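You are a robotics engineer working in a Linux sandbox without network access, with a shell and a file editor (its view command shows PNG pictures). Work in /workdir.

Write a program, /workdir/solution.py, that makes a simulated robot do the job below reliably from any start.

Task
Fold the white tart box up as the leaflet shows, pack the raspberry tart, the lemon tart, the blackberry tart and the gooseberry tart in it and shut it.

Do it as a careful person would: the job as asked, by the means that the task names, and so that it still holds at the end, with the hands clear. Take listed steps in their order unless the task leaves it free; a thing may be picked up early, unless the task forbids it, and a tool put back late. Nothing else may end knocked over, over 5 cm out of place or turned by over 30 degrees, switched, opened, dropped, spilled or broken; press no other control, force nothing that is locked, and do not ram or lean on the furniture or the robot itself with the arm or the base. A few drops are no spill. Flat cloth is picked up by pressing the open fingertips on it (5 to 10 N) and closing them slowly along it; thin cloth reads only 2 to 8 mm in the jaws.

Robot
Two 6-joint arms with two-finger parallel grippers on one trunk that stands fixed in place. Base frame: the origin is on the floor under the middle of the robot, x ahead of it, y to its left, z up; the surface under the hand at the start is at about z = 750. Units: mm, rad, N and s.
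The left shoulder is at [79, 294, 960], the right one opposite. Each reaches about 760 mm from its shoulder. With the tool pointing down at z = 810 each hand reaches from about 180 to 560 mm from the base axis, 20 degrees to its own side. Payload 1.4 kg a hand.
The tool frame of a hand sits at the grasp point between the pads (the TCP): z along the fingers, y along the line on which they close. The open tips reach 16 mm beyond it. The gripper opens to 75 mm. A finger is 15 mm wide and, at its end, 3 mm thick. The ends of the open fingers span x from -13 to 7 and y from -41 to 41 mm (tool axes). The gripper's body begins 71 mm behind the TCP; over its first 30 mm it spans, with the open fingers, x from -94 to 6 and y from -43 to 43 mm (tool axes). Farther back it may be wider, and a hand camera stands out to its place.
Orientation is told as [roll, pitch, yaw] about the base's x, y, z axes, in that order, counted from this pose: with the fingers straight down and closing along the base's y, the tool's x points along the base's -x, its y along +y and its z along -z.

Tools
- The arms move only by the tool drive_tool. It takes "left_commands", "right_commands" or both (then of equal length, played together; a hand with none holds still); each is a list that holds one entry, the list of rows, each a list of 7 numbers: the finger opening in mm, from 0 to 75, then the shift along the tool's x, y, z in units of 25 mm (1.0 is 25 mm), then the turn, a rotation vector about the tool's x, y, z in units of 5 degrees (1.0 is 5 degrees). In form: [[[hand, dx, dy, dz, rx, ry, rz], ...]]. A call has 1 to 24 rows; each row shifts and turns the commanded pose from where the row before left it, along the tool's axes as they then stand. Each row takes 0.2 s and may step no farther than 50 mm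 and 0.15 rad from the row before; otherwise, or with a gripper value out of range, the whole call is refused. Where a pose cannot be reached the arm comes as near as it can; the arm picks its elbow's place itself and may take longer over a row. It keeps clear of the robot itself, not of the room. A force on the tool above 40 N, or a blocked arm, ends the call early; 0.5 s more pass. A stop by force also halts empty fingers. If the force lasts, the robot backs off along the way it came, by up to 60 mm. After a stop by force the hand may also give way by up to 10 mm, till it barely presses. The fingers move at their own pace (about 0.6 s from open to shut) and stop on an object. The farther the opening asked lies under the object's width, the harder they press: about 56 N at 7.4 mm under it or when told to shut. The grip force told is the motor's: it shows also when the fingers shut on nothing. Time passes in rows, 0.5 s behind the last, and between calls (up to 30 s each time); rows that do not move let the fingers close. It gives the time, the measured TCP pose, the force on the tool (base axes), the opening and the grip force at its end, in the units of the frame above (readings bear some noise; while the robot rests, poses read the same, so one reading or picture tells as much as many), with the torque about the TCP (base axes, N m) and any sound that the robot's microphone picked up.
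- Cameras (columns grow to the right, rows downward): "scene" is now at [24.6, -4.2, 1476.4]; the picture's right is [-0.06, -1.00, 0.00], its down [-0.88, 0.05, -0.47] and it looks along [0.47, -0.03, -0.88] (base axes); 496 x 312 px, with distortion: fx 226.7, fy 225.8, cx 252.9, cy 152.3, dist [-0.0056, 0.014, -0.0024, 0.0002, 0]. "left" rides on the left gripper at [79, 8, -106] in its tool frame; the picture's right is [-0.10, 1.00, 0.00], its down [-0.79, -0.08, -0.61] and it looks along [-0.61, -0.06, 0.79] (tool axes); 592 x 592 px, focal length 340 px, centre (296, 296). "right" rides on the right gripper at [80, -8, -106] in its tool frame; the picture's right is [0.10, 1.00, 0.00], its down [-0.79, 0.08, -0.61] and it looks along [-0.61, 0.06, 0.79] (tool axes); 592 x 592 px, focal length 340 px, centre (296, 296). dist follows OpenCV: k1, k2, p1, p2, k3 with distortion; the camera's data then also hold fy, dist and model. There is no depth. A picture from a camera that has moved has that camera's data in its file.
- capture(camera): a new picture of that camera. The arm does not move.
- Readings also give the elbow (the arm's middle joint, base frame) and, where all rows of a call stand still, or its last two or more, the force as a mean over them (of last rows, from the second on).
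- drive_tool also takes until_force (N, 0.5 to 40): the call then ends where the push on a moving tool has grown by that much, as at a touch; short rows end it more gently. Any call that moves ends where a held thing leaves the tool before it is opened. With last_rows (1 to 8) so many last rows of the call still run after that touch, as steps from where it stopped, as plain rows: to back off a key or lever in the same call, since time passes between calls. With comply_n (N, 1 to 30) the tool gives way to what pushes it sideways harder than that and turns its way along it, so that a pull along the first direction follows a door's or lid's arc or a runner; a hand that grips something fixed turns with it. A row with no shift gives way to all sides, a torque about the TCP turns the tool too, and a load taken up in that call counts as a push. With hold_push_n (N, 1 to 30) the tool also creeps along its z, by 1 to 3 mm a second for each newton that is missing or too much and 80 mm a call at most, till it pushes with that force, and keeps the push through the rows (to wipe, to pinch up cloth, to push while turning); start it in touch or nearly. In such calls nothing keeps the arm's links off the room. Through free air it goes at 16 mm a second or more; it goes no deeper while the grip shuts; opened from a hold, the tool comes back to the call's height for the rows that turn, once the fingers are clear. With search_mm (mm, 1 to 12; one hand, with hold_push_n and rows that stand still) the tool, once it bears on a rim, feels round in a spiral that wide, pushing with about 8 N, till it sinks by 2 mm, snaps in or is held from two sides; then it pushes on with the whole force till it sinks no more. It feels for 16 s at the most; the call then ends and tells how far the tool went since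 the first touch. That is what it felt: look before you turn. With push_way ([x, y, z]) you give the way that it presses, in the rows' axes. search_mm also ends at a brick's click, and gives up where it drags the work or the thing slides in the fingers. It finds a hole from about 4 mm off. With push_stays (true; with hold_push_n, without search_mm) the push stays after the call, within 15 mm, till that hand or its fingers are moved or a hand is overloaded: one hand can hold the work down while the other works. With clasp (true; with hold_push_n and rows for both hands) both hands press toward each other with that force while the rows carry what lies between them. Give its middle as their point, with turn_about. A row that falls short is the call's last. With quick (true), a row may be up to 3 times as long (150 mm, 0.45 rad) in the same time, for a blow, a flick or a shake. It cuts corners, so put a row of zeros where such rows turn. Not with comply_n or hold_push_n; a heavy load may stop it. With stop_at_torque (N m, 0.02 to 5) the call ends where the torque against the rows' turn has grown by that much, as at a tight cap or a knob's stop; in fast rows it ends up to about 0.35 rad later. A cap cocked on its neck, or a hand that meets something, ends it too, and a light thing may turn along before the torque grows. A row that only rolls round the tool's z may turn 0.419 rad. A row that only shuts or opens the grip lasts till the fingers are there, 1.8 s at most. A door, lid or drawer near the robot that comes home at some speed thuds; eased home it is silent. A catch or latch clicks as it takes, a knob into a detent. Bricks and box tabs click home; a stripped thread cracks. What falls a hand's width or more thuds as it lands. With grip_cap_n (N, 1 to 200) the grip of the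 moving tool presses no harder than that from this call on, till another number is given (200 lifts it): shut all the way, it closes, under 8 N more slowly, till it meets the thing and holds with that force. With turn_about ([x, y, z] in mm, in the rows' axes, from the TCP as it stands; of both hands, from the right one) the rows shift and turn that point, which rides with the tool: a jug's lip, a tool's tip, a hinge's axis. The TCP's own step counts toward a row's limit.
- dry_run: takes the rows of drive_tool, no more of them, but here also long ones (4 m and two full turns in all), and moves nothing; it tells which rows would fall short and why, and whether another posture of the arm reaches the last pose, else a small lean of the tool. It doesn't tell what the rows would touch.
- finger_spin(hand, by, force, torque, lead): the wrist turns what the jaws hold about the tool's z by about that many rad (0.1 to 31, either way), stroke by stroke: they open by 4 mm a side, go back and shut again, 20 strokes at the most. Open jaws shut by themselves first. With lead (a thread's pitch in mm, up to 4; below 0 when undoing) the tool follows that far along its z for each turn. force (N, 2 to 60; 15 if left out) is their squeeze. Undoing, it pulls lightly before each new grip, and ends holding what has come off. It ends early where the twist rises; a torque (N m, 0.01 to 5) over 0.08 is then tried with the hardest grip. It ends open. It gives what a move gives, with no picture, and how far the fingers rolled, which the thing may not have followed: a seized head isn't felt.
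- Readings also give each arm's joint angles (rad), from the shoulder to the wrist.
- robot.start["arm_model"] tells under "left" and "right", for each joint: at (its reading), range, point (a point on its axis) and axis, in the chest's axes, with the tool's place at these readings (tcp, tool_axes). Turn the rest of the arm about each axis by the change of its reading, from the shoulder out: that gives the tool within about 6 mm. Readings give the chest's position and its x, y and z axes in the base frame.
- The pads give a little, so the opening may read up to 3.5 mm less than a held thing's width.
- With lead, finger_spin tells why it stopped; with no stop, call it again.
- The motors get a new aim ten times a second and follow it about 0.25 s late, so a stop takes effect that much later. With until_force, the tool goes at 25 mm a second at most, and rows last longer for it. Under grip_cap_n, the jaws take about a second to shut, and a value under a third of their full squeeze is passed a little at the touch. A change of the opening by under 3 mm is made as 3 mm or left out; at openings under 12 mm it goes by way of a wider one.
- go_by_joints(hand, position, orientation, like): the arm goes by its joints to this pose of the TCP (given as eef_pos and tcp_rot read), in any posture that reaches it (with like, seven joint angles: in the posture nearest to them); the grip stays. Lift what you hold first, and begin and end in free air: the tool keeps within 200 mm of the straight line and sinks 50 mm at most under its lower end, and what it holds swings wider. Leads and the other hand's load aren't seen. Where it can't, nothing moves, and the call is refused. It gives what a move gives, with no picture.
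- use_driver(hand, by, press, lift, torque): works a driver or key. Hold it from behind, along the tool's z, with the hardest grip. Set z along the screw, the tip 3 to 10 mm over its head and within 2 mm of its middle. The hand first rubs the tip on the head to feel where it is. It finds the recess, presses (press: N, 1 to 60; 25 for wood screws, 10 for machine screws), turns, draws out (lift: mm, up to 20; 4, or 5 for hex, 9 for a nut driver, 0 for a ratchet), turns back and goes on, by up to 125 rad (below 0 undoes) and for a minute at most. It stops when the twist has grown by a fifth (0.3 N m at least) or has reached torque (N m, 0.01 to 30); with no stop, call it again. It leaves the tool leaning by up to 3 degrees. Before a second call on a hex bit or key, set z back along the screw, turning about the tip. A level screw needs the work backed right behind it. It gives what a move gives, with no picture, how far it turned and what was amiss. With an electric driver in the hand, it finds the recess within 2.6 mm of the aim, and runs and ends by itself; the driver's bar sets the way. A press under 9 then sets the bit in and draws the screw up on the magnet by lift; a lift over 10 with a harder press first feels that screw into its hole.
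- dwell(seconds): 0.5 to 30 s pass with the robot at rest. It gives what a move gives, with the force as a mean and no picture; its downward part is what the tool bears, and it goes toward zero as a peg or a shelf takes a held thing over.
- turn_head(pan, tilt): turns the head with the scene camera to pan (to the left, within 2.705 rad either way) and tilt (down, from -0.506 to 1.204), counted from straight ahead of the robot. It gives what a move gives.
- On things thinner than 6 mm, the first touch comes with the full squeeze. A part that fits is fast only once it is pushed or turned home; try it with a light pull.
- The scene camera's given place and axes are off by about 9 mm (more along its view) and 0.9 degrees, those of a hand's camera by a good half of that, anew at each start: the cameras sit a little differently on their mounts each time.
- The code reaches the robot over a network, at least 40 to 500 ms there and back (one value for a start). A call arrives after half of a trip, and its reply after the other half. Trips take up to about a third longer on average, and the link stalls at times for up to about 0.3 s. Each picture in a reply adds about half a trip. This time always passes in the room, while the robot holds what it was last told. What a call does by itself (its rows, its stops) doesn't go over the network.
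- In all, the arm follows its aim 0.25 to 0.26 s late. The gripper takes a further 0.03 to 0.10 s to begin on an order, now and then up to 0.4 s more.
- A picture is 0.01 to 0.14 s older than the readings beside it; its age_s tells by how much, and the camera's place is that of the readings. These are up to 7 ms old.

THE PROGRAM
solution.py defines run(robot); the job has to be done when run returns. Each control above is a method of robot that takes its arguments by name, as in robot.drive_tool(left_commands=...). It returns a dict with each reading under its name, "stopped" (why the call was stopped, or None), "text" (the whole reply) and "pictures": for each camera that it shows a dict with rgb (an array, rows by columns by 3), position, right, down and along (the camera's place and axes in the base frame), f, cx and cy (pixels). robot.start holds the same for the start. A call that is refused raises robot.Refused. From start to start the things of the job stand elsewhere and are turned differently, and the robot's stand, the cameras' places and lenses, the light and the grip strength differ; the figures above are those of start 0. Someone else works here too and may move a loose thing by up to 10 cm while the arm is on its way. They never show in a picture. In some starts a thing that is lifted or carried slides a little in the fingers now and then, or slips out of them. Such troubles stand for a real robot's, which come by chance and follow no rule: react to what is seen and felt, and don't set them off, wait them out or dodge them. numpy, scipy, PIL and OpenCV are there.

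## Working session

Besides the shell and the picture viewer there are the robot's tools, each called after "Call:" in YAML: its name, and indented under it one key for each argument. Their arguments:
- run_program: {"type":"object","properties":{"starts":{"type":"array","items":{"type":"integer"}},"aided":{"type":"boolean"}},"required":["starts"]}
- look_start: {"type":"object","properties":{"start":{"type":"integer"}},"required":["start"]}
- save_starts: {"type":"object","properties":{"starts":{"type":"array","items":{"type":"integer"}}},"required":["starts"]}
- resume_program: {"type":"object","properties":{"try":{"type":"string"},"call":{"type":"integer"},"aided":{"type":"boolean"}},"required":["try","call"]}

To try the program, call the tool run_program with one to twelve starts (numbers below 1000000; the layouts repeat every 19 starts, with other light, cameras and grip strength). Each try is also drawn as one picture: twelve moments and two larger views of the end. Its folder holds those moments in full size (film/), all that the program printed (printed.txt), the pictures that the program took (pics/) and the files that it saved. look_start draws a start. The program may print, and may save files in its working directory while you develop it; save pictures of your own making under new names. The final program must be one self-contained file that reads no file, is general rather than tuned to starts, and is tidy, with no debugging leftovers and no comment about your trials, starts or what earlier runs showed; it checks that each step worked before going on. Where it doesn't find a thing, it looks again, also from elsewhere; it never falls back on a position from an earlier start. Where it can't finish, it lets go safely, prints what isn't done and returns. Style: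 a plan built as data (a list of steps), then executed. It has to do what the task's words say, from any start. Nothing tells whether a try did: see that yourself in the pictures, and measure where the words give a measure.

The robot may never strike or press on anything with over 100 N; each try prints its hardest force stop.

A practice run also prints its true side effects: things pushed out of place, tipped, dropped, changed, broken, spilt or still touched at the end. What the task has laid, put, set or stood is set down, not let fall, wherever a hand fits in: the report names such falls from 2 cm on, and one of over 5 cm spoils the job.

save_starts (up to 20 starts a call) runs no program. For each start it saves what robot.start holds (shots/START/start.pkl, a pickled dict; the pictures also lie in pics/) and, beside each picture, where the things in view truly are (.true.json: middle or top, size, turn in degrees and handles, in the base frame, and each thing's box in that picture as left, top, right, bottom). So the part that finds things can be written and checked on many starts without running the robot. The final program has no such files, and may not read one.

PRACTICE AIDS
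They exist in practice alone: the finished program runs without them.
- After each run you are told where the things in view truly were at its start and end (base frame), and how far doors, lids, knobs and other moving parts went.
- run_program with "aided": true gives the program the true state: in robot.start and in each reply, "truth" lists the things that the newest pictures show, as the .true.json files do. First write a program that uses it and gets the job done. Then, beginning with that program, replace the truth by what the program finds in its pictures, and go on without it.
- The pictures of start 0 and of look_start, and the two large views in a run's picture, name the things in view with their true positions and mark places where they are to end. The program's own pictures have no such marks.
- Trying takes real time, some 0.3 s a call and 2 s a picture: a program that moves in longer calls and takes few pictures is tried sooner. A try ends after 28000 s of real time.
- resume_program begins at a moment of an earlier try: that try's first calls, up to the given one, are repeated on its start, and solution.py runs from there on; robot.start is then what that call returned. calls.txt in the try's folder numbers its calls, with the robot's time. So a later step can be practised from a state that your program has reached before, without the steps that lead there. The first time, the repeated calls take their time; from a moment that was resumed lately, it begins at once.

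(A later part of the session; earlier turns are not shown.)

```bash
cd /workdir && wc -l fin/* && cat fin/8_steps*
```

```text
   238 fin/1_chain.py
   137 fin/2_card.py
   323 fin/3_vision.py
   110 fin/4_room.py
   126 fin/5_arm.py
   252 fin/6_rig.py
   217 fin/7_holds.py
   636 fin/8_steps.py
    74 fin/9_plan.py
  2113 total
# ---------------------------------------------------------------- getting ready


def find_tarts(rig, view):
    """Finds the tarts that are not packed yet in the head's picture."""
    near_things = distance_transform_edt(~rig.room.things) < 3
    discs = find_discs(view, np.array([420, 0]), 450, TABLE + 21, lambda points: near_things[rig.room.cells(points)])
    if discs and rig.sheet is None:
        rig.sheet = max((disc[1] for disc in discs), key=lambda middle: sum(
            score for score, other, _ in discs if np.linalg.norm(other - middle) < 135))
    if rig.sheet is not None:
        rig.sheet = rig.room.sort_things(rig.sheet)
        discs = [(score - 0.15 * (np.linalg.norm((middle - rig.sheet)[:2]) > 100), middle, tint) for score, middle, tint in discs]
    rig.tarts = name_tarts(discs, [name for name in FILLINGS if name not in rig.packed])


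def find_things(rig):
    """Finds the flat blank, the table and the tarts."""
    rig.park(*HANDS)
    for pan, swing in ((-0.1, 60), (-0.35, 180), (0.15, 180)):
        rig.call("turn_head", pan=pan, tilt=1.1)
        rig.room = rig.eye = rig.sheet = None
        with suppress(Trouble):
            find_tarts(rig, rig.survey(reach=260, swing=swing))
            if len(rig.tarts) == len(FILLINGS):
                return
    raise Trouble("the blank and the four tarts are not all to be seen")


def viewpoints(rig, hand):
    """Six poses, all turned differently, from which a hand's camera sees the flat blank."""
    chance, foot = np.random.default_rng(1), rig.box.local(rig.arms[hand].chain.points[0])
    for spin in np.linspace(-80, 80, 6):
        options = []
        for x, y, lean, pitch, roll, slant, far in chance.uniform((-70, -170, 0, -10, -20, 17, 190),
                                                                 (70, 150, 25, 15, 20, 40, 320), (60, 7)):
            facing = np.degrees(np.arctan2(y - foot[1], x - foot[0]))
            rotation = attitude(facing, lean) @ DOWN @ about(EZ, spin) @ about(EX, roll) @ attitude(0, pitch)
            tip = np.array([x, y, 0]) - rotation @ (far * np.array([-sin(slant), 0, cos(slant)]) + CAMERA)
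            if tip[2] > 55:
                options.append(Option(hand, far / 100, [Pose(tip, rotation, 75)]))
        best = options[(np.minimum(rig.comfort([rig.box], options, 35)[0], 30) - [one.cost for one in options]).argmax()]
        yield best.poses[0]


def calibrate(rig):
    """Learns where the hands and cameras truly are, from pictures of the flat blank."""
    rig.eye = None
    rig.survey()
    guess = rig.box
    for hand in HANDS[::-1]:
        arm, pictures = rig.arms[hand], []
        arm.sightings, tints = [], []
        for pose in viewpoints(rig, hand):
            rig.travel(hand, pose)
            view = rig.view(hand)
            pictures.append(view.rgb)
            view.spread = np.repeat([0.05, 12.0], 3)
            fit = align(view, guess, rig.shape, 60, 12)
            view.pose, view.spread = fit.pose, np.repeat([0.1, 30.0], 3)
            fit = Fit(view, fit.box, rig.shape, [0.01] * 3).refine(4, 2, 2)
            if fit.share > 0.75 and fit.length > 250:
                arm.add_sighting(arm.joints(rig.reply), fit)
                tints.append((view.wood, view.white))
        pixels = find_finger_tips(pictures)
        arm.tips = None if pixels is None else ((view.focal, view.centre), pixels, rig.width(hand))
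        rig.park(hand)
        if len(arm.sightings) < 3:
            raise Trouble(f"the {hand} hand has seen too little of the blank")
        rig.tints[hand] = np.median(tints, 0)
    view = rig.survey()
    if rig.box.distance(guess) > 8:
        raise Trouble("the blank has moved")
    rig.box = fit_errors(list(rig.arms.values()), guess)
    view.spread = np.repeat([0.02, 12.0], 3)
    rig.eye = Fit(view, rig.box, rig.shape, [0.01] * 3).refine(30, 20, 12, 7, 4, 4).pose
    find_tarts(rig, rig.survey(reach=10, swing=2))


# ---------------------------------------------------------------- the sides


class Pinch:
    """A hand over a flat side wall, with one finger on the base and the other beyond the wall's edge."""

    def __init__(self, grip):
        panel = PANELS[grip.name]
        self.grip, self.out, self.axis, self.length = grip, panel.out, panel.axis, panel.length
        self.hinge = panel.hinge + panel.axis * grip.along + EZ * CARD / 2
        self.rotation = grip.on(Shape({grip.name: 90})).rotation

    def pose(self, inside, roll, width, height=0, press=0, jaws=None):
        """The inner tip stands so far inside the crease, and the hand is rolled about it."""
        tilt = about(self.axis, roll)
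        return Pose(self.hinge - inside * self.out + height * EZ + tilt @ self.out * width / 2, tilt @ self.rotation,
                    width if jaws is None else jaws, -press * EZ)

    def span(self, inside, angle, overlap):
        """Roll and opening for the wall at this angle, with its edge so far up the outer finger."""
        x, z = inside + self.length * cos(angle), self.length * sin(angle)
        width = np.sqrt(x * x + z * z - overlap * overlap)
        return np.degrees(np.arctan2(z, x) - np.arctan2(overlap, width)), width

    def biting(self, angle, overlap, width=None, out=0, jaws=0):
        """The upright hand with the wall's edge so far up its outer finger."""
        width = overlap / np.tan(np.radians(angle)) + CARD / sin(angle) if width is None else width
        edge = self.hinge + self.out * (self.length * cos(angle) + CARD / 2 * sin(angle))
        return Pose(edge + self.out * (out - width / 2) + EZ * (self.length * sin(angle) - CARD - overlap), self.rotation, jaws)


def pinch_options(rig, sides):
    options = []
    for side in sides:
        for grip in grips(side, (-45, -22, 0, 22, 45), (-12, 0, 12)):
            pinch = Pinch(grip)
            poses = [pinch.pose(20, 0, 75, 30), pinch.pose(20, -2, 75), pinch.pose(14, 34, 58),
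                     grip.around(Shape({side: 50}), Shape({side: 90}), 50).back(45)]
            if min(rig.shape.but({side: 0}).gap(pose.balls()[8:], family(side)) for pose in poses) > 3:
                cost = abs(grip.along) / 10 + abs(grip.lean) / 2
                options += [Option(hand, cost + (hand == "left") * 2, poses, pinch) for hand in HANDS]
    return options


def nick(rig, hand, pinch, angle):
    """Pinches a wall by its edge and rolls the hand, so that the crease keeps a first bend."""
    flat, press = angle < 5, 14
    roll, overlap, squeeze = (-2.2, 0, 13) if flat else (-0.5, pinch.length * sin(angle) + 0.5, 8)
    top = 38 + 1.2 * angle
    rig.go(hand, pinch.pose(20, roll, 75, 6), speed=6, rest=2)
    rig.glance(hand, 12, 3)
    rig.go(hand, pinch.pose(20, roll, 75, 5), rest=1)
    rig.settle(hand)
    rig.go(hand, pinch.pose(20, roll, 75), pinch.pose(20, roll, 75, press=press), speed=3, rest=2)
    press += np.clip(0.6 * (22 - rig.reply[hand + "_contact_force"][2]), -4, 6)
    closing = [pinch.pose(20 + flat * (width - 75) / 4, roll, width, press=press) for width in (72, 69, *range(68, 59, -1))]
    rig.go(hand, *closing[:2], speed=99, cap=200)
    rig.go(hand, *(pose.but(width=0) for pose in closing[2:]), speed=99, rest=2, cap=squeeze)
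    width = rig.width(hand)
    inside = width - pinch.length * cos(angle)
    if inside > 5:
        path = [pinch.pose(inside, early, width, 0, press, 0) for early in np.arange(roll, 3, 0.6)]
        path += [pinch.pose(inside, *pinch.span(inside, now, overlap), 0, press, 0) for now in np.arange(angle + 6, top + 1, 2)]
        rig.go(hand, *path, speed=99, rest=20)
        roll = pinch.span(inside, top, overlap)[0]
    inside = max(inside, 5)
    opening = np.linspace(rig.width(hand), 75, 5)[1:]
    rig.go(hand, *(pinch.pose(inside, roll, width, press=8) for width in opening), speed=99, cap=200)
    rig.go(hand, pinch.pose(inside, roll, 75), pinch.pose(inside, roll, 75, 8), pinch.pose(inside, 0, 75, 8),
           pinch.pose(20, 0, 75, 30), spin=5)
    rig.shape = rig.shape.but({pinch.grip.name: rest_after(top)})


def bite(rig, hand, pinch, angle):
    """Shuts the upright jaws on a wall that stands up a little, which draws it upright between them."""
    overlap, grip = pinch.length * sin(angle) - 4, pinch.grip
    width = overlap / np.tan(np.radians(angle)) + CARD / sin(angle)
    rig.go(hand, pinch.biting(angle, overlap, 75, 10, 75), speed=5, rest=1)
    rig.go(hand, pinch.biting(angle, overlap, width + 6, 3, width + 6), speed=4, rest=2, cap=200)
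    angles = [angle, angle, *np.arange(angle, 88.1, 2 if angle < 30 else 4)]
    rig.go(hand, *(pinch.biting(now, overlap) for now in angles), speed=99)
    rig.pause(4)
    rig.shape = rig.shape.but({grip.name: 50 if rig.width(hand) > 1 else angle})
    let_side_go(rig, hand, Grip(grip.name, grip.along, pinch.length - overlap, grip.lean, grip.flip))


def raise_side(rig, sides):
    """Brings the handiest of these side walls a stage further up."""
    options = pinch_options(rig, sides)
    if max(rig.shape[side] for side in SIDES) > 35:
        ground = np.r_[ON_TABLE * [1, 0.8, 1], [PANELS[sides[0]].out * 150]]
        arrange(rig, [options], (385, -225, -10), ground=ground)
    for i, option in enumerate(options):
        pinch = option.detail
        depth = rig.room.depth[rig.room.cells(rig.box.world(pinch.hinge + 57 * pinch.out))]
        options[i] = option._replace(cost=option.cost + 2 * max(0, 5 - depth) - rig.shape[pinch.grip.name])
    hand, _, poses, pinch = choose(rig, options)
    side = pinch.grip.name
    rig.park(OTHER[hand])
    rig.travel(hand, poses[0])
    rig.sight(hand)
    (bite if rig.shape[side] > 14.5 else nick)(rig, hand, pinch, rig.shape[side])
    rig.inspect({side: (0, 64)})


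def fold_side(rig, side):
    """Folds a side wall far over, so that it springs back upright."""
    stages = [rig.shape.but({side: angle}) for angle in (90, 120, 150, 88)]
    options = grip_options(rig.shape, grips(side, (-45, -20, 0, 20, 45), range(-40, 41, 10), 28), stages, 56)
    option = take_side_to(rig, options, (385, -230, -10) if side == "far side" else (360, -215, -20))
    hand, grip = option.hand, option.detail[0]
    lead(rig, hand, grip, stages[0], stages[2], 4, press=4)
    rig.pause(8)
    lead(rig, hand, grip, stages[2], stages[3], 7, press=2)
    leave(rig, hand, grip.on(stages[3]))
    rig.shape = rig.shape.but({side: 87} | dict.fromkeys(family(side)[1:], -14))
    rig.inspect({side: (44, 100)})


def stand_sides(rig, count):
    """Works on the side walls until so many of them stand."""
    for _ in range(10):
        low = sorted((side for side in SIDES if rig.shape[side] < 80), key=lambda side: -rig.shape[side])
        if len(low) <= len(SIDES) - count:
            return
        if rig.shape[low[0]] > 35:
            fold_side(rig, low[0])
        else:
            raise_side(rig, low)
    raise Trouble("the side wall does not stay up")


def ear_options(rig, ear):
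    """Holds on an ear from above. Where the fingers widen toward the crease, they keep farther from it."""
    side, up = PANELS[ear].parent, PANELS[ear].axis @ PANELS[PANELS[ear].parent].out
    top, depth, lean = (140, 35, 90) if "front" in ear else (149, 39, 80)
    stages = [rig.shape.but({side: 90, ear: angle}) for angle in (max(0, rig.shape[ear]), 45, 90, top, rest_after(top))]
    holds = [Grip(ear, 8 * up, 33, 90 * up, up), Grip(ear, 8 * up, depth, lean * up, -up)]
    return grip_options(rig.shape, holds, stages, 50)


def fold_ears(rig, ears):
    """Turns the ears in while the left hand keeps the blank from spinning."""
    ears = [ear for ear in ears if rig.shape[ear] < 60]
    pins = []
    for x, heading, lean in product((-55, 0, 55), range(45, 151, 15), (30, 48)):
        spot = Pose((x, 174, 4.5), about(EZ, heading) @ about(EY, lean) @ attitude(270))
        pins.append(Option("left", abs(x) / 30, [spot.but(shift=40 * EZ), spot]))
    arrange(rig, [ear_options(rig, ear) for ear in ears] + [pins], (390, -260, 0))
    pinned = None
    for ear in ears:
        option = choose(rig, ear_options(rig, ear))
        grip, stages = option.detail
        spot = beside(rig, [one._replace(cost=-6) if one.poses is pinned else one for one in pins], option)
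        if spot.poses is not pinned:
            rig.park("right")
            unpin(rig, "left")
            pin(rig, spot, 8)
            pinned = spot.poses
        take(rig, option)
        lead(rig, "right", grip, stages[0], stages[3], 5.5)
        rig.pause(7)
        lead(rig, "right", grip, stages[3], stages[4], 6)
        leave(rig, "right", grip.on(stages[4]), 30)
        rig.shape = rig.shape.but({ear: stages[4][ear]})
    unpin(rig, "left")
    rig.inspect(dict.fromkeys(ears, (-14, 14)))


# ---------------------------------------------------------------- the front and back walls


def tipping(first, wall, top):
    """The hand's way as it tips the box. It bears down only once it is over the wall, lest the box turn in the jaws."""
    panel, poses = PANELS[wall], []
    for share in np.linspace(0, 1, top // 5 + 1):
        tilt = about(panel.axis, -top * share)
        lift, press = np.interp(share, (0, 0.1, 0.55, 0.8), (0, 7, 7, 0)), np.interp(share, (0.7, 0.95), (0, 6))
        poses.append(Pose(panel.hinge + tilt @ (first.tip - panel.hinge) + lift * EZ, tilt @ first.rotation, 0, -press * EZ))
    return poses


def tip_box(rig, wall, top, side_angle, rest, hint):
    """Creases a wall by tipping the box onto it against the table."""
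    options = []
    for option in side_options(rig, ["near side"], range(-50, 51, 5)):
        grip = option.detail[0]
        path = tipping(grip.on(rig.shape.but({"near side": side_angle})), wall, top)
        lever = (PANELS[wall].hinge - path[0].tip) @ PANELS[wall].out
        if lever < 75 and Shape({}).gap(path[-1].balls()) > 4:
            options.append(Option(option.hand, option.cost + (lever - 45) / 4,
                                  option.poses[:3] + path[3::3] + path[-1:], (grip, path)))
    hand, _, _, (grip, path) = take_side_to(rig, options, hint, 0.04)
    rig.go(hand, path[0], spin=3)
    rig.go(hand, *path[:len(path) // 2], spin=4, speed=10)
    rig.go(hand, *path[len(path) // 2:], spin=4, speed=10)
    rig.pause(8)
    rig.go(hand, *path[::-1], spin=5, speed=15)
    leave(rig, hand, grip.on(rig.shape))
    rig.shape = rig.shape.but({wall: rest})
    rig.inspect({wall: (0, 60)})


def on_inner_wall(wall, top, inner, depth):
    """A point on the outside of the inner wall, and the way into it, with the three front creases at these angles."""
    shape = Shape({"front wall": wall, "wall top": top, "inner wall": inner})
    return shape.point("inner wall", (0, PANELS["inner wall"].hinge[1] + depth, 0)), shape.places["inner wall"][0][:, 2]


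def hemming(slope):
    """The left hand with its fingers pointing down and by slope toward the box's back."""
< truncated lines 302-351 >
...en + close + [pinched, pinched.but(shift=70 * EZ)])
    spots = [Pose((0, y, CARD), about(EX, lean) @ attitude(yaw))
             for y, yaw, lean in product((-45, -25), range(0, 360, 45), (0, 15, 30))]
    pins = [Option("right", 40 * (1 + spot.rotation[2, 2]), [spot.but(shift=75 * EZ), spot])
            for spot in spots if rig.shape.gap(spot.balls()[6:], ["base"]) > 10]
    arrange(rig, [[work], pins], (380, -185, -10), 0.08)
    rig.park("left")
    pin(rig, beside(rig, pins, work), 12)
    if rig.shape["front wall"] > 75:
        rig.travel("left", pinched.but(width=50, shift=60 * EZ))
        rig.go("left", pinched.but(width=50), speed=8, cap=200)
    else:
        if rig.shape["wall top"] < 35:
            rig.travel("left", soften[0])
            rig.glance("left")
            rig.go("left", *soften[1:3], speed=8, cap=200)
            rig.go("left", *soften[3:], speed=4)
            rig.pause(7)
            free = soften[-1].but(push=np.zeros(3))
            rig.go("left", free, free.but(shift=(0, 15, 25)), free.but(shift=(0, 45, 40)), speed=6)
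            rig.shape = rig.shape.but({"front wall": 44, "wall top": 66})
            rig.go("left", close[0].but(shift=15 * EZ), close[0], speed=12)
        else:
            rig.travel("left", close[0])
        rig.glance("left")
        rig.go("left", close[1], speed=8, cap=200)
        rig.go("left", *close[2:5], speed=4)
        rig.go("left", *close[5:], speed=3, spin=3)
        rig.pause(2)
    rig.shape = rig.shape.but(dict.fromkeys(("front wall", "far front ear", "near front ear", *SIDES), 89.5)
                              | {"wall top": 81, "inner wall": 99})
    seat_tabs(rig, pinched)
    unpin(rig, "right", 80)
    if rig.clicks < 2:
        raise Trouble("the tabs have not both clicked")


# ---------------------------------------------------------------- the lid's wings and flap

# How many degrees a panel lags behind the jaws.
PLAY = 4


def fold_flap(rig, name, top, hint):
    """Takes a wing or the flap by its faces and turns it to the angle top."""
    shape, options = rig.shape, []
    toward_flap = np.sign(PANELS[name].axis @ -EY)
    alongs = [toward_flap * along for along in (-30, -5, 20, 40)] if toward_flap else (-45, 0, 45)
    candidates = grips(name, alongs, range(-60, 61, 12), 18 if top < 130 else 25)
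    for ahead, raised in product((0, 15, 30), (-8, 0, 15, 30)):
        first = shape.but({name: shape[name] + ahead})
        last = shape.but({name: top, "back wall": shape["back wall"] + raised})
        stages = [first, blend(first, last, 0.5), last, shape.but({name: max(rest_after(top), first[name])})]
        beyond = last.but({name: top + PLAY})
        options += [option._replace(poses=option.poses + [option.detail[0].on(beyond)], detail=(*option.detail, beyond))
                    for option in grip_options(shape, candidates, stages, 72, ahead / 8 + abs(raised) / 6)]
    arrange(rig, [options], hint, 0.015, BASE)
    option = choose(rig, options)
    grip, stages, beyond = option.detail
    rig.park("left")
    take(rig, option)
    lead(rig, "right", grip, stages[0], beyond, 5)
    rig.pause(8)
    lead(rig, "right", grip, beyond, stages[3], 7)
    leave(rig, "right", grip.on(stages[3]), 30)
    rig.shape = rig.shape.but({name: rest_after(top)})
    rig.inspect({name: (0, 110)})


# ---------------------------------------------------------------- the tarts

SLOTS = {"raspberry": (35, -38), "lemon": (-35, -38), "blackberry": (35, 32), "gooseberry": (-35, 32)}
TART_LEANS = (0, 10, 20, 28, 36)
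RIM, TART_GRIP = 21.5, 4


def at_tart(middle, yaw, lean, width):
    """The fingers on both sides of a tart's rim."""
    rotation = attitude(yaw, lean)
    return Pose(np.r_[middle[:2], RIM] + rotation @ [3, 0, 10], rotation, width)


def tart_options(rig, middle, others, width):
    """Ways to stand round a tart, clear of the card and of the other tarts; the details are the leans."""
    choices = list(product(range(0, 360, 15), TART_LEANS))
    poses = [at_tart(middle, yaw, lean, width) for yaw, lean in choices]
    balls = np.array([pose.balls() for pose in poses])
    gaps = np.minimum(rig.shape.gap(balls + [0, 0, 5, 0]), rig.shape.gap(balls + [0, 0, 25, 0]))
    for other in others:
        beside_it = np.maximum(np.linalg.norm(balls[..., :2] - other[:2], axis=-1) - TART_RADIUS, 0)
        gaps = np.minimum(gaps, (np.hypot(beside_it, np.maximum(balls[..., 2] - RIM - 2, 0)) - balls[..., 3]).min(-1))
    return [Option(hand, max(0, 9 - gap) + lean / 10, [pose.but(shift=62 * EZ), pose], lean)
            for (_, lean), pose, gap in zip(choices, poses, gaps) for hand in HANDS if gap > 1]


def pick_options(rig, name):
    """Ways to take a tart where it is, each with all that speaks against it."""
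    middle = rig.box.local(rig.tarts[name])
    options = tart_options(rig, middle, [rig.box.local(rig.tarts[other]) for other in rig.tarts if other != name], 74)
    if not options:
        raise Trouble(f"there is no room round the {name} tart")
    outward = middle - rig.box.local(rig.sheet)
    outward /= np.linalg.norm(outward[:2])
    high = rig.comfort([rig.box], [option._replace(poses=option.poses[:1]) for option in options], 5)[0]
    comfort = np.minimum(high, rig.comfort([rig.box], options, -30)[0])
    return [option._replace(cost=option.cost + AT_EASE - min(room, AT_EASE)
                            + 6 * abs(np.prod(outward @ option.poses[1].rotation @ [[0, 1], [1, 0], [0, 0]])))
            for option, room in zip(options, comfort)]


def place_options(rig, name, picks):
    """Ways to set a tart in its place, each burdened with the best way to take it with that hand and lean."""
    earlier = [np.array(SLOTS[other]) for other in list(SLOTS)[:list(SLOTS).index(name)]]
    burden = {}
    for option in sorted(picks, key=lambda option: -option.cost):
        burden[option.hand, option.detail] = option.cost
    return [option._replace(cost=option.cost + burden[option.hand, option.detail])
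            for option in tart_options(rig, np.array(SLOTS[name]), earlier, 66)
            if burden.get((option.hand, option.detail), np.inf) < 30]


def route(pick, place):
    """The way of a tart: low over the table, and just over the wall near the box."""
    poses = []
    for share in np.linspace(0, 1, 12):
        pose = pick.toward(place, share)
        outside = np.abs(pose.tip[:2]).max() - 140
        poses.append(pose.but(width=0, shift=EZ * np.clip(62 - 0.8 * outside, 28, 62)))
    return poses


def best_route(rig, name):
    picks = pick_options(rig, name)
    places = place_options(rig, name, picks)
    if not places:
        raise Trouble(f"the {name} tart is out of reach")
    options = []
    for i in np.argsort(-rig.worth([rig.box], places)[0])[:12]:
        place = places[i]
        alike = sorted((pick for pick in picks if (pick.hand, pick.detail) == (place.hand, place.detail)),
                       key=lambda pick: pick.cost)[:8]
        for pick in alike:
            turning = np.linalg.norm(rotvec(pick.poses[1].rotation.T @ place.poses[1].rotation))
            options.append(Option(place.hand, place.cost + pick.cost - alike[0].cost + turning,
                                  route(pick.poses[1], place.poses[1]) + place.poses[1:], (pick.poses[1], place.poses[1])))
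    return options[(np.minimum(rig.comfort([rig.box], options, -20)[0], AT_EASE) - [one.cost for one in options]).argmax()]


def spot_tart(rig, hand, name, near, reach):
    """Where a hand's camera sees this tart, in the box frame as that hand has it."""
    view, offset = rig.view(hand), rig.arms[hand].offset
    discs = find_discs(view, rig.box.world(near) - offset, reach, TABLE + RIM - offset[2], lambda points: True)
    discs = [disc for disc in discs if min(FILLINGS, key=lambda kind: colour_miss(disc[2], kind)) == name
             or colour_miss(disc[2], name) < 0.2]
    if not discs:
        raise Trouble(f"the {name} tart is not where it should be")
    return rig.box.local(discs[0][1] + offset)


def pack(rig, name):
    """Takes a tart gently by its rim and sets it in its place in the box."""
    rig.park(*HANDS)
    find_tarts(rig, rig.survey(reach=25, swing=6))
    if name not in rig.tarts:
        raise Trouble(f"the {name} tart is not to be seen")
    demands = {other: place_options(rig, other, pick_options(rig, other)) for other in rig.tarts}
    if not demands[name] or rig.worth([rig.box], demands[name]).max() < 8:
        arrange(rig, [options for options in demands.values() if options], (380, -130, 0), 0.01, BASE)
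    hand, _, _, (pick, place) = best_route(rig, name)
    middle = rig.box.local(rig.tarts[name])
    rig.park(OTHER[hand])
    rig.travel(hand, pick.but(shift=70 * EZ))
    for height, reach in ((45, 35), (0, 12)):
        seen = spot_tart(rig, hand, name, middle, reach)
        pick, middle = pick.but(shift=(seen - middle) * [1, 1, 0]), seen
        rig.go(hand, pick.but(shift=max(height, 22) * EZ), speed=10, rest=1)
    rig.settle(hand)
    rig.go(hand, pick, speed=6, rest=1)
    rig.settle(hand, EZ)
    rig.go(hand, pick.but(width=62), rest=1, cap=TART_GRIP)
    rig.go(hand, pick.but(width=0), rest=10)
    if not 44 < rig.width(hand) < 57:
        raise Trouble(f"the {name} tart is not in the jaws")
    rig.arms[hand].holding = True
    way, down = route(pick, place), pick
    try:
        rig.go(hand, way[0], speed=7)
        rig.go(hand, *way, speed=20, spin=5)
        down = place
        rig.glance(hand, 15, 4)
        rig.go(hand, place.but(width=0, shift=62 * EZ), speed=6, rest=1)
        rig.settle(hand)
        rig.go(hand, place.but(width=0, shift=10 * EZ), speed=8)
    finally:
        if rig.width(hand) > 40:
            set_down(rig, hand, down)
    seen = spot_tart(rig, hand, name, np.r_[SLOTS[name], RIM], 25)
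    if np.abs(seen[:2] - (0, -4)).max() > 47:
        raise Trouble(f"the {name} tart is too near the wall")
    rig.packed[name] = seen


def set_down(rig, hand, pose):
    """Lowers the tart in the jaws to this pose, lets it go and rises."""
    above = max(rig.goal(hand).tip[2] - pose.tip[2], 0)
    rig.go(hand, pose.but(width=0, shift=above * EZ), pose.but(width=0, shift=6 * EZ), speed=10)
    rig.settle(hand)
    rig.go(hand, pose.but(width=0), speed=3, rest=2)
    rig.arms[hand].holding = False
    rig.go(hand, pose.but(width=66), rest=5)
    rig.go(hand, pose.but(width=66, shift=62 * EZ), speed=10, cap=200)


# ---------------------------------------------------------------- the lid


def slanted(slope, sideways, yaw):
    """A hand whose fingers point down and by slope toward the box's front."""
    return about(EX, slope) @ about(EY, -sideways) @ attitude(yaw)


def lid_options(rig):
    """Ways for a finger tip to raise the lid from behind and bring it over until the wings are between the sides."""
    wall, lid = rig.shape["back wall"], max(rig.shape["lid"], 0)
    rows = [(wall - 8, 0, 152, 0), (wall + 10, 3, 160, 0.1), (65, 8, 160, 0.3), (90, 12, 152, 0.5), (91, 30, 135, 0.6),
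            (91, 48, 120, 0.7), (91, 62, 122, 0.8)]
    stages = [rig.shape.but({"back wall": back, "lid": max(over, lid)}) for back, over, _, _ in rows]
    options = []
    for yaw, first, middle, sideways in product(range(0, 360, 45), (60, 70), (30, 45), (0, 25, 40)):
        slopes = np.interp([row[3] for row in rows], (0, 0.5, 1), (first, middle, 30))
        poses = [Pose(stage.point("lid", (0, PANELS["lid"].hinge[1] - row[2], -2)), slanted(slope, sideways, yaw))
                 for stage, row, slope in zip(stages, rows, slopes)]
        gap = min(stage.gap(pose.but(shift=-4 * stage.places["lid"][0][:, 2]).balls()) for stage, pose in zip(stages, poses))
        if gap > -4:
            options.append(Option("right", (70 - first + 45 - middle) / 10, [poses[0].back(50)] + poses))
    return options


def stop_options(rig, hand, spot, slopes, way_in):
    """Ways to stand two finger tips against a wall from outside, so that the box cannot slide."""
    options = []
    for slope, sideways, yaw in product(slopes, (-20, 0, 20), (90, 270)):
        pose = Pose(spot, slanted(slope, sideways, yaw), 50)
        if pose.balls()[4:, 2:].dot([1, -1]).min() > 10:
            options.append(Option(hand, abs(sideways) / 5 + abs(slope - slopes[0]) / 10,
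                                  [pose.but(shift=shift) for shift in way_in] + [pose]))
    return options


def tuck_options():
    """Ways for the lower finger to land on the flap, push it behind the front wall and take the lid down."""
    options = []
    for sideways, yaw in product((-30, -15, 0, 15, 30, 45), (0, 180)):
        poses = [Pose((0, y, z) - about(EX, -25) @ EY * 22.5, slanted(-25, sideways, yaw), 45)
                 for y, z in ((95, 150), (95, 77), (88, 77), (81, 77), (75, 77), (77, 58), (80, 105))]
        options.append(Option("left", abs(sideways) / 5, poses))
    return options


def shut_lid(rig):
    """Brings the lid over, guides its flap in behind the front wall and presses it down level."""
    lids, tucks = lid_options(rig), tuck_options()
    fronts = stop_options(rig, "left", (0, 96, 34), (-55, -45), [(0, 15, 30)])
    backs = stop_options(rig, "right", (0, -97, 38), (25, 35, 45), [(0, -25, 30), (0, -10, 0)])
    arrange(rig, [lids, tucks, fronts, backs], (420, -140, 0), 0.06, BASE)
    tuck = choose(rig, tucks)
    lid = beside(rig, lids, tuck._replace(poses=tuck.poses[:2]), slice(-1, None))
    front, back = beside(rig, fronts, lid), beside(rig, backs, tuck)
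    rig.park("right")
    rig.travel("left", front.poses[0])
    rig.glance("left")
    rig.go("left", *front.poses, speed=6)
    rig.travel("right", lid.poses[0])
    rig.go("right", lid.poses[1], speed=10)
    rig.go("right", *lid.poses[2:5], speed=8, spin=4)
    rig.go("right", *lid.poses[5:], speed=8, spin=4)
    rig.shape = rig.shape.but({"back wall": 90, "lid": 62})
    rig.go("left", front.poses[-1].but(shift=(0, 45, 20)))
    rig.travel("left", tuck.poses[0])
    rig.go("left", tuck.poses[1], speed=8, rest=2)
    rig.shape = rig.shape.but({"lid": 75})
    rig.go("right", lid.poses[-1].but(shift=(0, -30, 30)))
    rig.travel("right", back.poses[0])
    rig.go("right", *back.poses[1:], speed=8)
    for pose in tuck.poses[2:5]:
        rig.go("left", pose.but(push=-3 * EY), speed=4, rest=2)
    rig.go("left", tuck.poses[5], speed=6, rest=2)
    rig.go("right", *back.poses[::-1], speed=8)
    rig.go("left", tuck.poses[6], speed=6)
    press = tuck.poses[6].but(tip=(0, 62, 95), width=0)
    rig.go("left", press, rest=2)
    rig.go("left", press.but(tip=(0, 62, 52)), speed=5, rest=2)
    rig.go("left", press.but(tip=(0, 62, 52), push=-3 * EZ), rest=6)
    rig.go("left", press.but(tip=(0, 62, 65)), speed=5)
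    rig.go("left", press.but(tip=(0, 90, 130)))
    rig.shape = rig.shape.but({"back wall": 88, "lid": 92, "flap": 92, "near wing": 90, "far wing": 90})
    rig.inspect({"lid": (20, 96), "back wall": (40, 92)})
```

```bash
cd /workdir && cat fin/9_plan* && cat fin/7_holds*
```

```text
# ---------------------------------------------------------------- the plan

# wanted: the least angles that creases must keep for the step to count; moved: the creases that it may leave anywhere.
Step = namedtuple("Step", "name action arguments wanted moved", defaults=[(), {}, ()])
EARS = ("far front ear", "far back ear", "near back ear", "near front ear")
PLAN = [
    Step("find the blank and the tarts", find_things),
    Step("learn the arms' errors", calibrate),
    Step("stand one side up", stand_sides, (1,), moved=SIDES),
    Step("stand the other side up", stand_sides, (2,), moved=SIDES),
    Step("turn the four ears in", fold_ears, (EARS,), dict.fromkeys(EARS, 60)),
    Step("raise the front wall", tip_box, ("front wall", 78, 96, 35, (390, -275, 5)), {"front wall": 24}),
    Step("lock the inner wall", hem, moved=("front wall", "wall top", "inner wall")),
    Step("raise the back wall", tip_box, ("back wall", 90, 90, 30, (380, -100, -10)), {"back wall": 18}),
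    Step("fold the flap in", fold_flap, ("flap", 92, (410, -170, 12)), {"flap": 40}),
    Step("start the near wing", fold_flap, ("near wing", 105, (410, -170, 12)), {"near wing": 40}),
    Step("fold the near wing in", fold_flap, ("near wing", 152, (440, -200, -58)), {"near wing": 84}),
    Step("start the far wing", fold_flap, ("far wing", 105, (410, -150, -70)), {"far wing": 40}),
    Step("fold the far wing in", fold_flap, ("far wing", 152, (410, -160, -70)), {"far wing": 84}),
    *(Step(f"pack the {name} tart", pack, (name,)) for name in FILLINGS),
    Step("shut the lid", shut_lid, (), {"back wall": 80, "lid": 84}),
]


def let_go(rig):
    """Opens both hands where they are and draws them back into free air."""
    for hand, arm in rig.arms.items():
        arm.holding = False
        with suppress(Trouble):
            pose = rig.goal(hand).but(push=np.zeros(3))
            if rig.shape.gap(pose.balls()) < 30 or pose.tip[2] < 60:
                wide = pose.but(width=max(pose.width, 60))
                rig.go(hand, pose.but(width=max(pose.width, 14)), wide, rest=3, cap=200)
                rig.go(hand, wide.back(45), wide.back(45).but(shift=25 * EZ), speed=10)


def recover(rig, step):
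    """Lets go and looks how things stand; says whether that has become clear."""
    let_go(rig)
    names = [name for name in (*step.wanted, *step.moved) if name not in SIDES + EARS or rig.shape[name] < 77]
    unsure = {name: (-22 if name in EARS else 0, 102) for name in names}
    with suppress(Trouble):
        if rig.tints:
            rig.survey(unsure)
            rig.inspect(unsure, 20, 6)
        return True
    return False


def carry_out(rig, step):
    """Tries a step until it is seen to have worked; says whether it has."""
    for attempt in range(4):
        try:
            step.action(rig, *step.arguments)
        except Trouble as trouble:
            print(f"{step.name}: {trouble}")
            if not (recover(rig, step) and step.wanted):
                continue
        if all(rig.shape[name] >= least - 2 * attempt for name, least in step.wanted.items()):
            return True
    return False


def run(robot):
    rig = Rig(robot)
    for i, step in enumerate(PLAN):
        if not carry_out(rig, step):
            let_go(rig)
            print("Not done:", "; ".join(rest.name for rest in PLAN[i:]))
            break
    else:
        print("The box is folded, packed and shut.")
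    with suppress(Trouble):
        rig.park(*HANDS)
# ---------------------------------------------------------------- holding and placing the box

GRIP_DEPTH = 27
ON_TABLE = np.array([(x, y, 0) for x, y in oblong(-90, 90, -120, 120)])
BASE = np.array([(x, y, 0) for x, y in oblong(-75, 75, -90, 70)])


class Grip:
    """A hold on a panel's faces: where along its crease, how far from it, the fingers' lean and which way round."""

    def __init__(self, name, along, depth, lean, flip):
        panel = PANELS[name]
        self.name, self.along, self.depth, self.lean, self.flip = name, along, depth, lean, flip
        self.tip = panel.hinge + panel.axis * along + panel.out * depth
        ahead, across = -panel.out * cos(lean) - panel.axis * sin(lean), EZ * flip
        self.rotation = np.c_[np.cross(across, ahead), across, ahead]

    def on(self, shape, width=0, press=0):
        return Pose(shape.point(self.name, self.tip), shape.places[self.name][0] @ self.rotation, width, -press * EZ)

    def around(self, shape, held, width):
        """Open jaws that stand as for the shape held, but with the panel as it is between them."""
        panel = PANELS[self.name]
        middle = self.tip + panel.out * (panel.length - self.depth) / 2
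        return self.on(held, width).but(shift=shape.point(self.name, middle) - held.point(self.name, middle))


def grips(name, alongs, leans, depth=GRIP_DEPTH):
    return [Grip(name, along, depth, lean, flip) for along, lean, flip in product(alongs, leans, (1, -1))]


def blend(first, last, share):
    return Shape({name: first[name] + (last[name] - first[name]) * share for name in PANELS})


def grip_options(shape, candidates, stages, width, cost=0.0, hand="right"):
    """Ways to take a panel and lead it through the stages; each has the poses to come, to hold and to leave."""
    name = candidates[0].name
    paths = []
    for grip in candidates:
        around = grip.around(shape, stages[0], width)
        paths.append([around.back(55), around] + [grip.on(stage) for stage in stages] + [grip.on(stages[-1], 34).back(45)])
    balls = np.array([[pose.balls() for pose in path] for path in paths])
    coming = np.minimum(shape.gap(balls[:, :2]).min(1), shape.gap((balls[:, 0] + 2 * balls[:, 1]) / 3))
    holding = np.min([stage.gap(balls[:, 2 + i], family(name)) for i, stage in enumerate(stages)], 0)
    return [Option(hand, cost + abs(grip.lean) % 90 / 25 + abs(grip.along) / 40 + max(0, 10 - before) + 2 * max(0, 3 - after),
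                   path, (grip, stages))
            for grip, path, before, after in zip(candidates, paths, coming, holding) if before > 2 and after > -3]


def choose(rig, options, places=None):
    if not options:
        raise Trouble("there is no room for the hand")
    return options[rig.worth(places or [rig.box], options).min(0).argmax()]


def take(rig, option):
    """Takes hold of a panel, and checks that the card is in the jaws."""
    hand, grip, (hover, around, held), planned = option.hand, option.detail[0], option.poses[:3], rig.shape
    rig.travel(hand, hover)
    rig.glance(hand, 25, 6)
    seen = planned.but({name: rig.shape[name] for name in ("back wall", "lid")})
    rig.arms[hand].offset = rig.arms[hand].offset - rig.box.rotation @ (grip.on(seen).tip - grip.on(planned).tip)
    rig.go(hand, hover, around, speed=10)
    rig.go(hand, around.but(width=20), around.but(width=20), around.toward(held, 0.3).but(width=14),
           around.toward(held, 0.6).but(width=0), held, speed=8, rest=4, cap=200)
    for squeeze in (45, 34):
        if rig.reply[hand + "_gripper_force"] < 30:
            rig.go(hand, held, rest=3, cap=squeeze)
    if not 1.0 < rig.width(hand) < 6.0:
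        raise Trouble(f"the {grip.name} is not in the jaws")
    rig.arms[hand].holding = True


def leave(rig, hand, pose, width=40):
    rig.go(hand, pose, speed=15)
    rig.arms[hand].holding = False
    rig.go(hand, pose.but(width=14), pose.but(width=width), pose.but(width=width), pose.but(width=width).back(55), speed=15)


def lead(rig, hand, grip, first, last, step, press=0):
    """Turns the panel in the jaws from one shape of the card to another."""
    count = int(abs(last[grip.name] - first[grip.name]) / step) + 2
    rig.go(hand, *(grip.on(blend(first, last, share), press=press) for share in np.linspace(0, 1, count)), speed=15)


def between(first, last, share):
    return Frame(*(first.values + (last.values - first.values) * share))


def carry(rig, hand, place):
    """Slides the box to a place by the wall that is in the jaws."""
    if place.distance(rig.box) > 1:
        held = rig.goal(hand).but(push=np.zeros(3))
        path = [held.seen_from(rig.box, between(rig.box, place, share)) for share in np.linspace(0.2, 1, 5)]
        rig.go(hand, *path, speed=12, spin=3, rest=1)
        rig.box = place


def free_space(rig, places, ground):
    """How clear of other things the card lies at each place, and how far these points of it are on the table."""
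    points = rig.shape.edges()[0][::3]
    balls = np.array([np.c_[place.world(points), np.zeros(len(points))] for place in places])
    depth = rig.room.depth[rig.room.cells(np.array([place.world(ground) for place in places]))].min(1)
    return np.min([rig.room.gap(balls) - 8, body_gap(balls), depth], 0)


def best_place(rig, demands, hint, pull=0.02, ground=ON_TABLE):
    """A place for the box at which each list of options has a good one: where it is, or else near the hint."""
    if not all(demands):
        raise Trouble("there is no room for the hand")
    hint = Frame(*hint)
    places = [Frame(*(hint.values + change))
              for change in product(spread_of(120, 15), spread_of(175, 25), spread_of(40, 8))]
    halfway = free_space(rig, [between(rig.box, place, 0.5) for place in places], ground)
    space = np.minimum(free_space(rig, places, ground), halfway + 8)
    losses = pull * np.array([place.distance(hint) for place in places]) + np.maximum(0, 12 - space) * np.where(space < 0, 3, 1)

    def worth(place):
        worths = [rig.worth([place], options).max() for options in demands]
        return min(worths) + 0.1 * (np.mean(worths) - min(worths))

    bound = min(AT_EASE - min(option.cost for option in options) for options in demands)
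    off_table = max(0, -rig.room.depth[rig.room.cells(rig.box.world(ground))].min())
    best, top = rig.box, worth(rig.box) - pull * rig.box.distance(hint) - 3 * off_table + 5
    for i in np.argsort(losses)[:1500]:
        if bound - losses[i] <= top:
            break
        if (score := worth(places[i]) - losses[i]) > top:
            best, top = places[i], score
    return best


def side_options(rig, sides, leans=range(-40, 41, 20)):
    """Ways to take the box by a side wall that stands."""
    return [option for side in sides if rig.shape[side] > 30 for option in grip_options(
        rig.shape, grips(side, (-45, -20, 0, 20, 45), leans), [rig.shape.but({side: 90})], 56, abs(rig.shape[side] - 90) / 10)]


def let_side_go(rig, hand, grip):
    """Opens the jaws on a side wall while they follow it to where it springs."""
    if rig.shape[grip.name] > 70:
        return leave(rig, hand, grip.on(rig.shape))
    rig.arms[hand].holding = False
    held, around = rig.goal(hand), grip.around(rig.shape, rig.shape.but({grip.name: 90}), 50)
    rig.go(hand, *(held.toward(around, share).but(width=width) for share, width in ((0.3, 0), (0.6, 6), (0.9, 10), (1, 14))),
           around, around, around.back(45), speed=15)


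def bring(rig, place):
    """Moves the box to a place, with a new hold on the way if need be."""
    for _ in range(3):
        if place.distance(rig.box) < 20:
            return
        options = side_options(rig, SIDES)
        options += [option._replace(hand="left", cost=option.cost + 6) for option in options]
        for share in (1, 0.65, 0.35):
            goal = between(rig.box, place, share)
            option = choose(rig, options, [rig.box, goal])
            if rig.comfort([rig.box, goal], [option]).min() > 4:
                break
        rig.park(OTHER[option.hand])
        take(rig, option)
        carry(rig, option.hand, goal)
        let_side_go(rig, option.hand, option.detail[0])
        rig.glance(option.hand, 40, 10)


def arrange(rig, demands, hint, pull=0.02, ground=ON_TABLE):
    bring(rig, best_place(rig, demands, hint, pull, ground))


def take_side_to(rig, options, hint, pull=0.02):
    """Takes a side wall and slides the box by it to where the option goes well; gives that option."""
    place = best_place(rig, [options], hint, pull)
    there = rig.worth([place], options)[0]
    here = rig.worth([rig.box], [option._replace(poses=option.poses[:3]) for option in options])[0]
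    if np.minimum(here, there).max() < min(there.max() - 4, 8):
        bring(rig, place)
        here = rig.worth([rig.box], [option._replace(poses=option.poses[:3]) for option in options])[0]
    option = options[np.minimum(here, there).argmax()]
    rig.park(OTHER[option.hand])
    take(rig, option)
    carry(rig, option.hand, place)
    return option


def arm_balls(rig, option):
    """The balls of an arm at each pose of an option."""
    arm, poses = rig.arms[option.hand], [pose.seen_from(WORLD, rig.box) for pose in option.poses]
    rotations = np.array([pose.rotation for pose in poses])
    q = arm.chain.postures(WORLD.world([pose.tip for pose in poses]) - rotations @ TIP, rotations)
    return arm.balls(q - arm.errors[:6], max(pose.width for pose in poses))


def beside(rig, options, busy, part=slice(None)):
    """The best option among those that stay clear of the other arm, which goes through the option busy."""
    theirs = arm_balls(rig, busy).reshape(-1, 4)
    gaps = [gap_between(arm_balls(rig, option)[part], theirs).min() - 25 for option in options]
    scores = np.min([rig.comfort([rig.box], options)[0], gaps, np.full(len(options), AT_EASE)], 0)
    return options[(scores - [option.cost for option in options]).argmax()]


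def pin(rig, option, force):
    """Holds the card down with the finger tips."""
    hover, spot = option.poses
    if np.linalg.norm(rig.goal(option.hand).tip - spot.tip) > 12 or not rig.goal(option.hand).push.any():
        unpin(rig, option.hand)
        rig.travel(option.hand, hover)
        rig.go(option.hand, spot.but(shift=15 * EZ), speed=15)
        rig.go(option.hand, spot, spot.but(push=-force * EZ), speed=6, rest=1)


def unpin(rig, hand, lift=45):
    if rig.goal(hand).push.any():
        pose = rig.goal(hand).but(push=np.zeros(3))
        rig.go(hand, pose, pose.but(shift=lift * EZ), speed=12)
```

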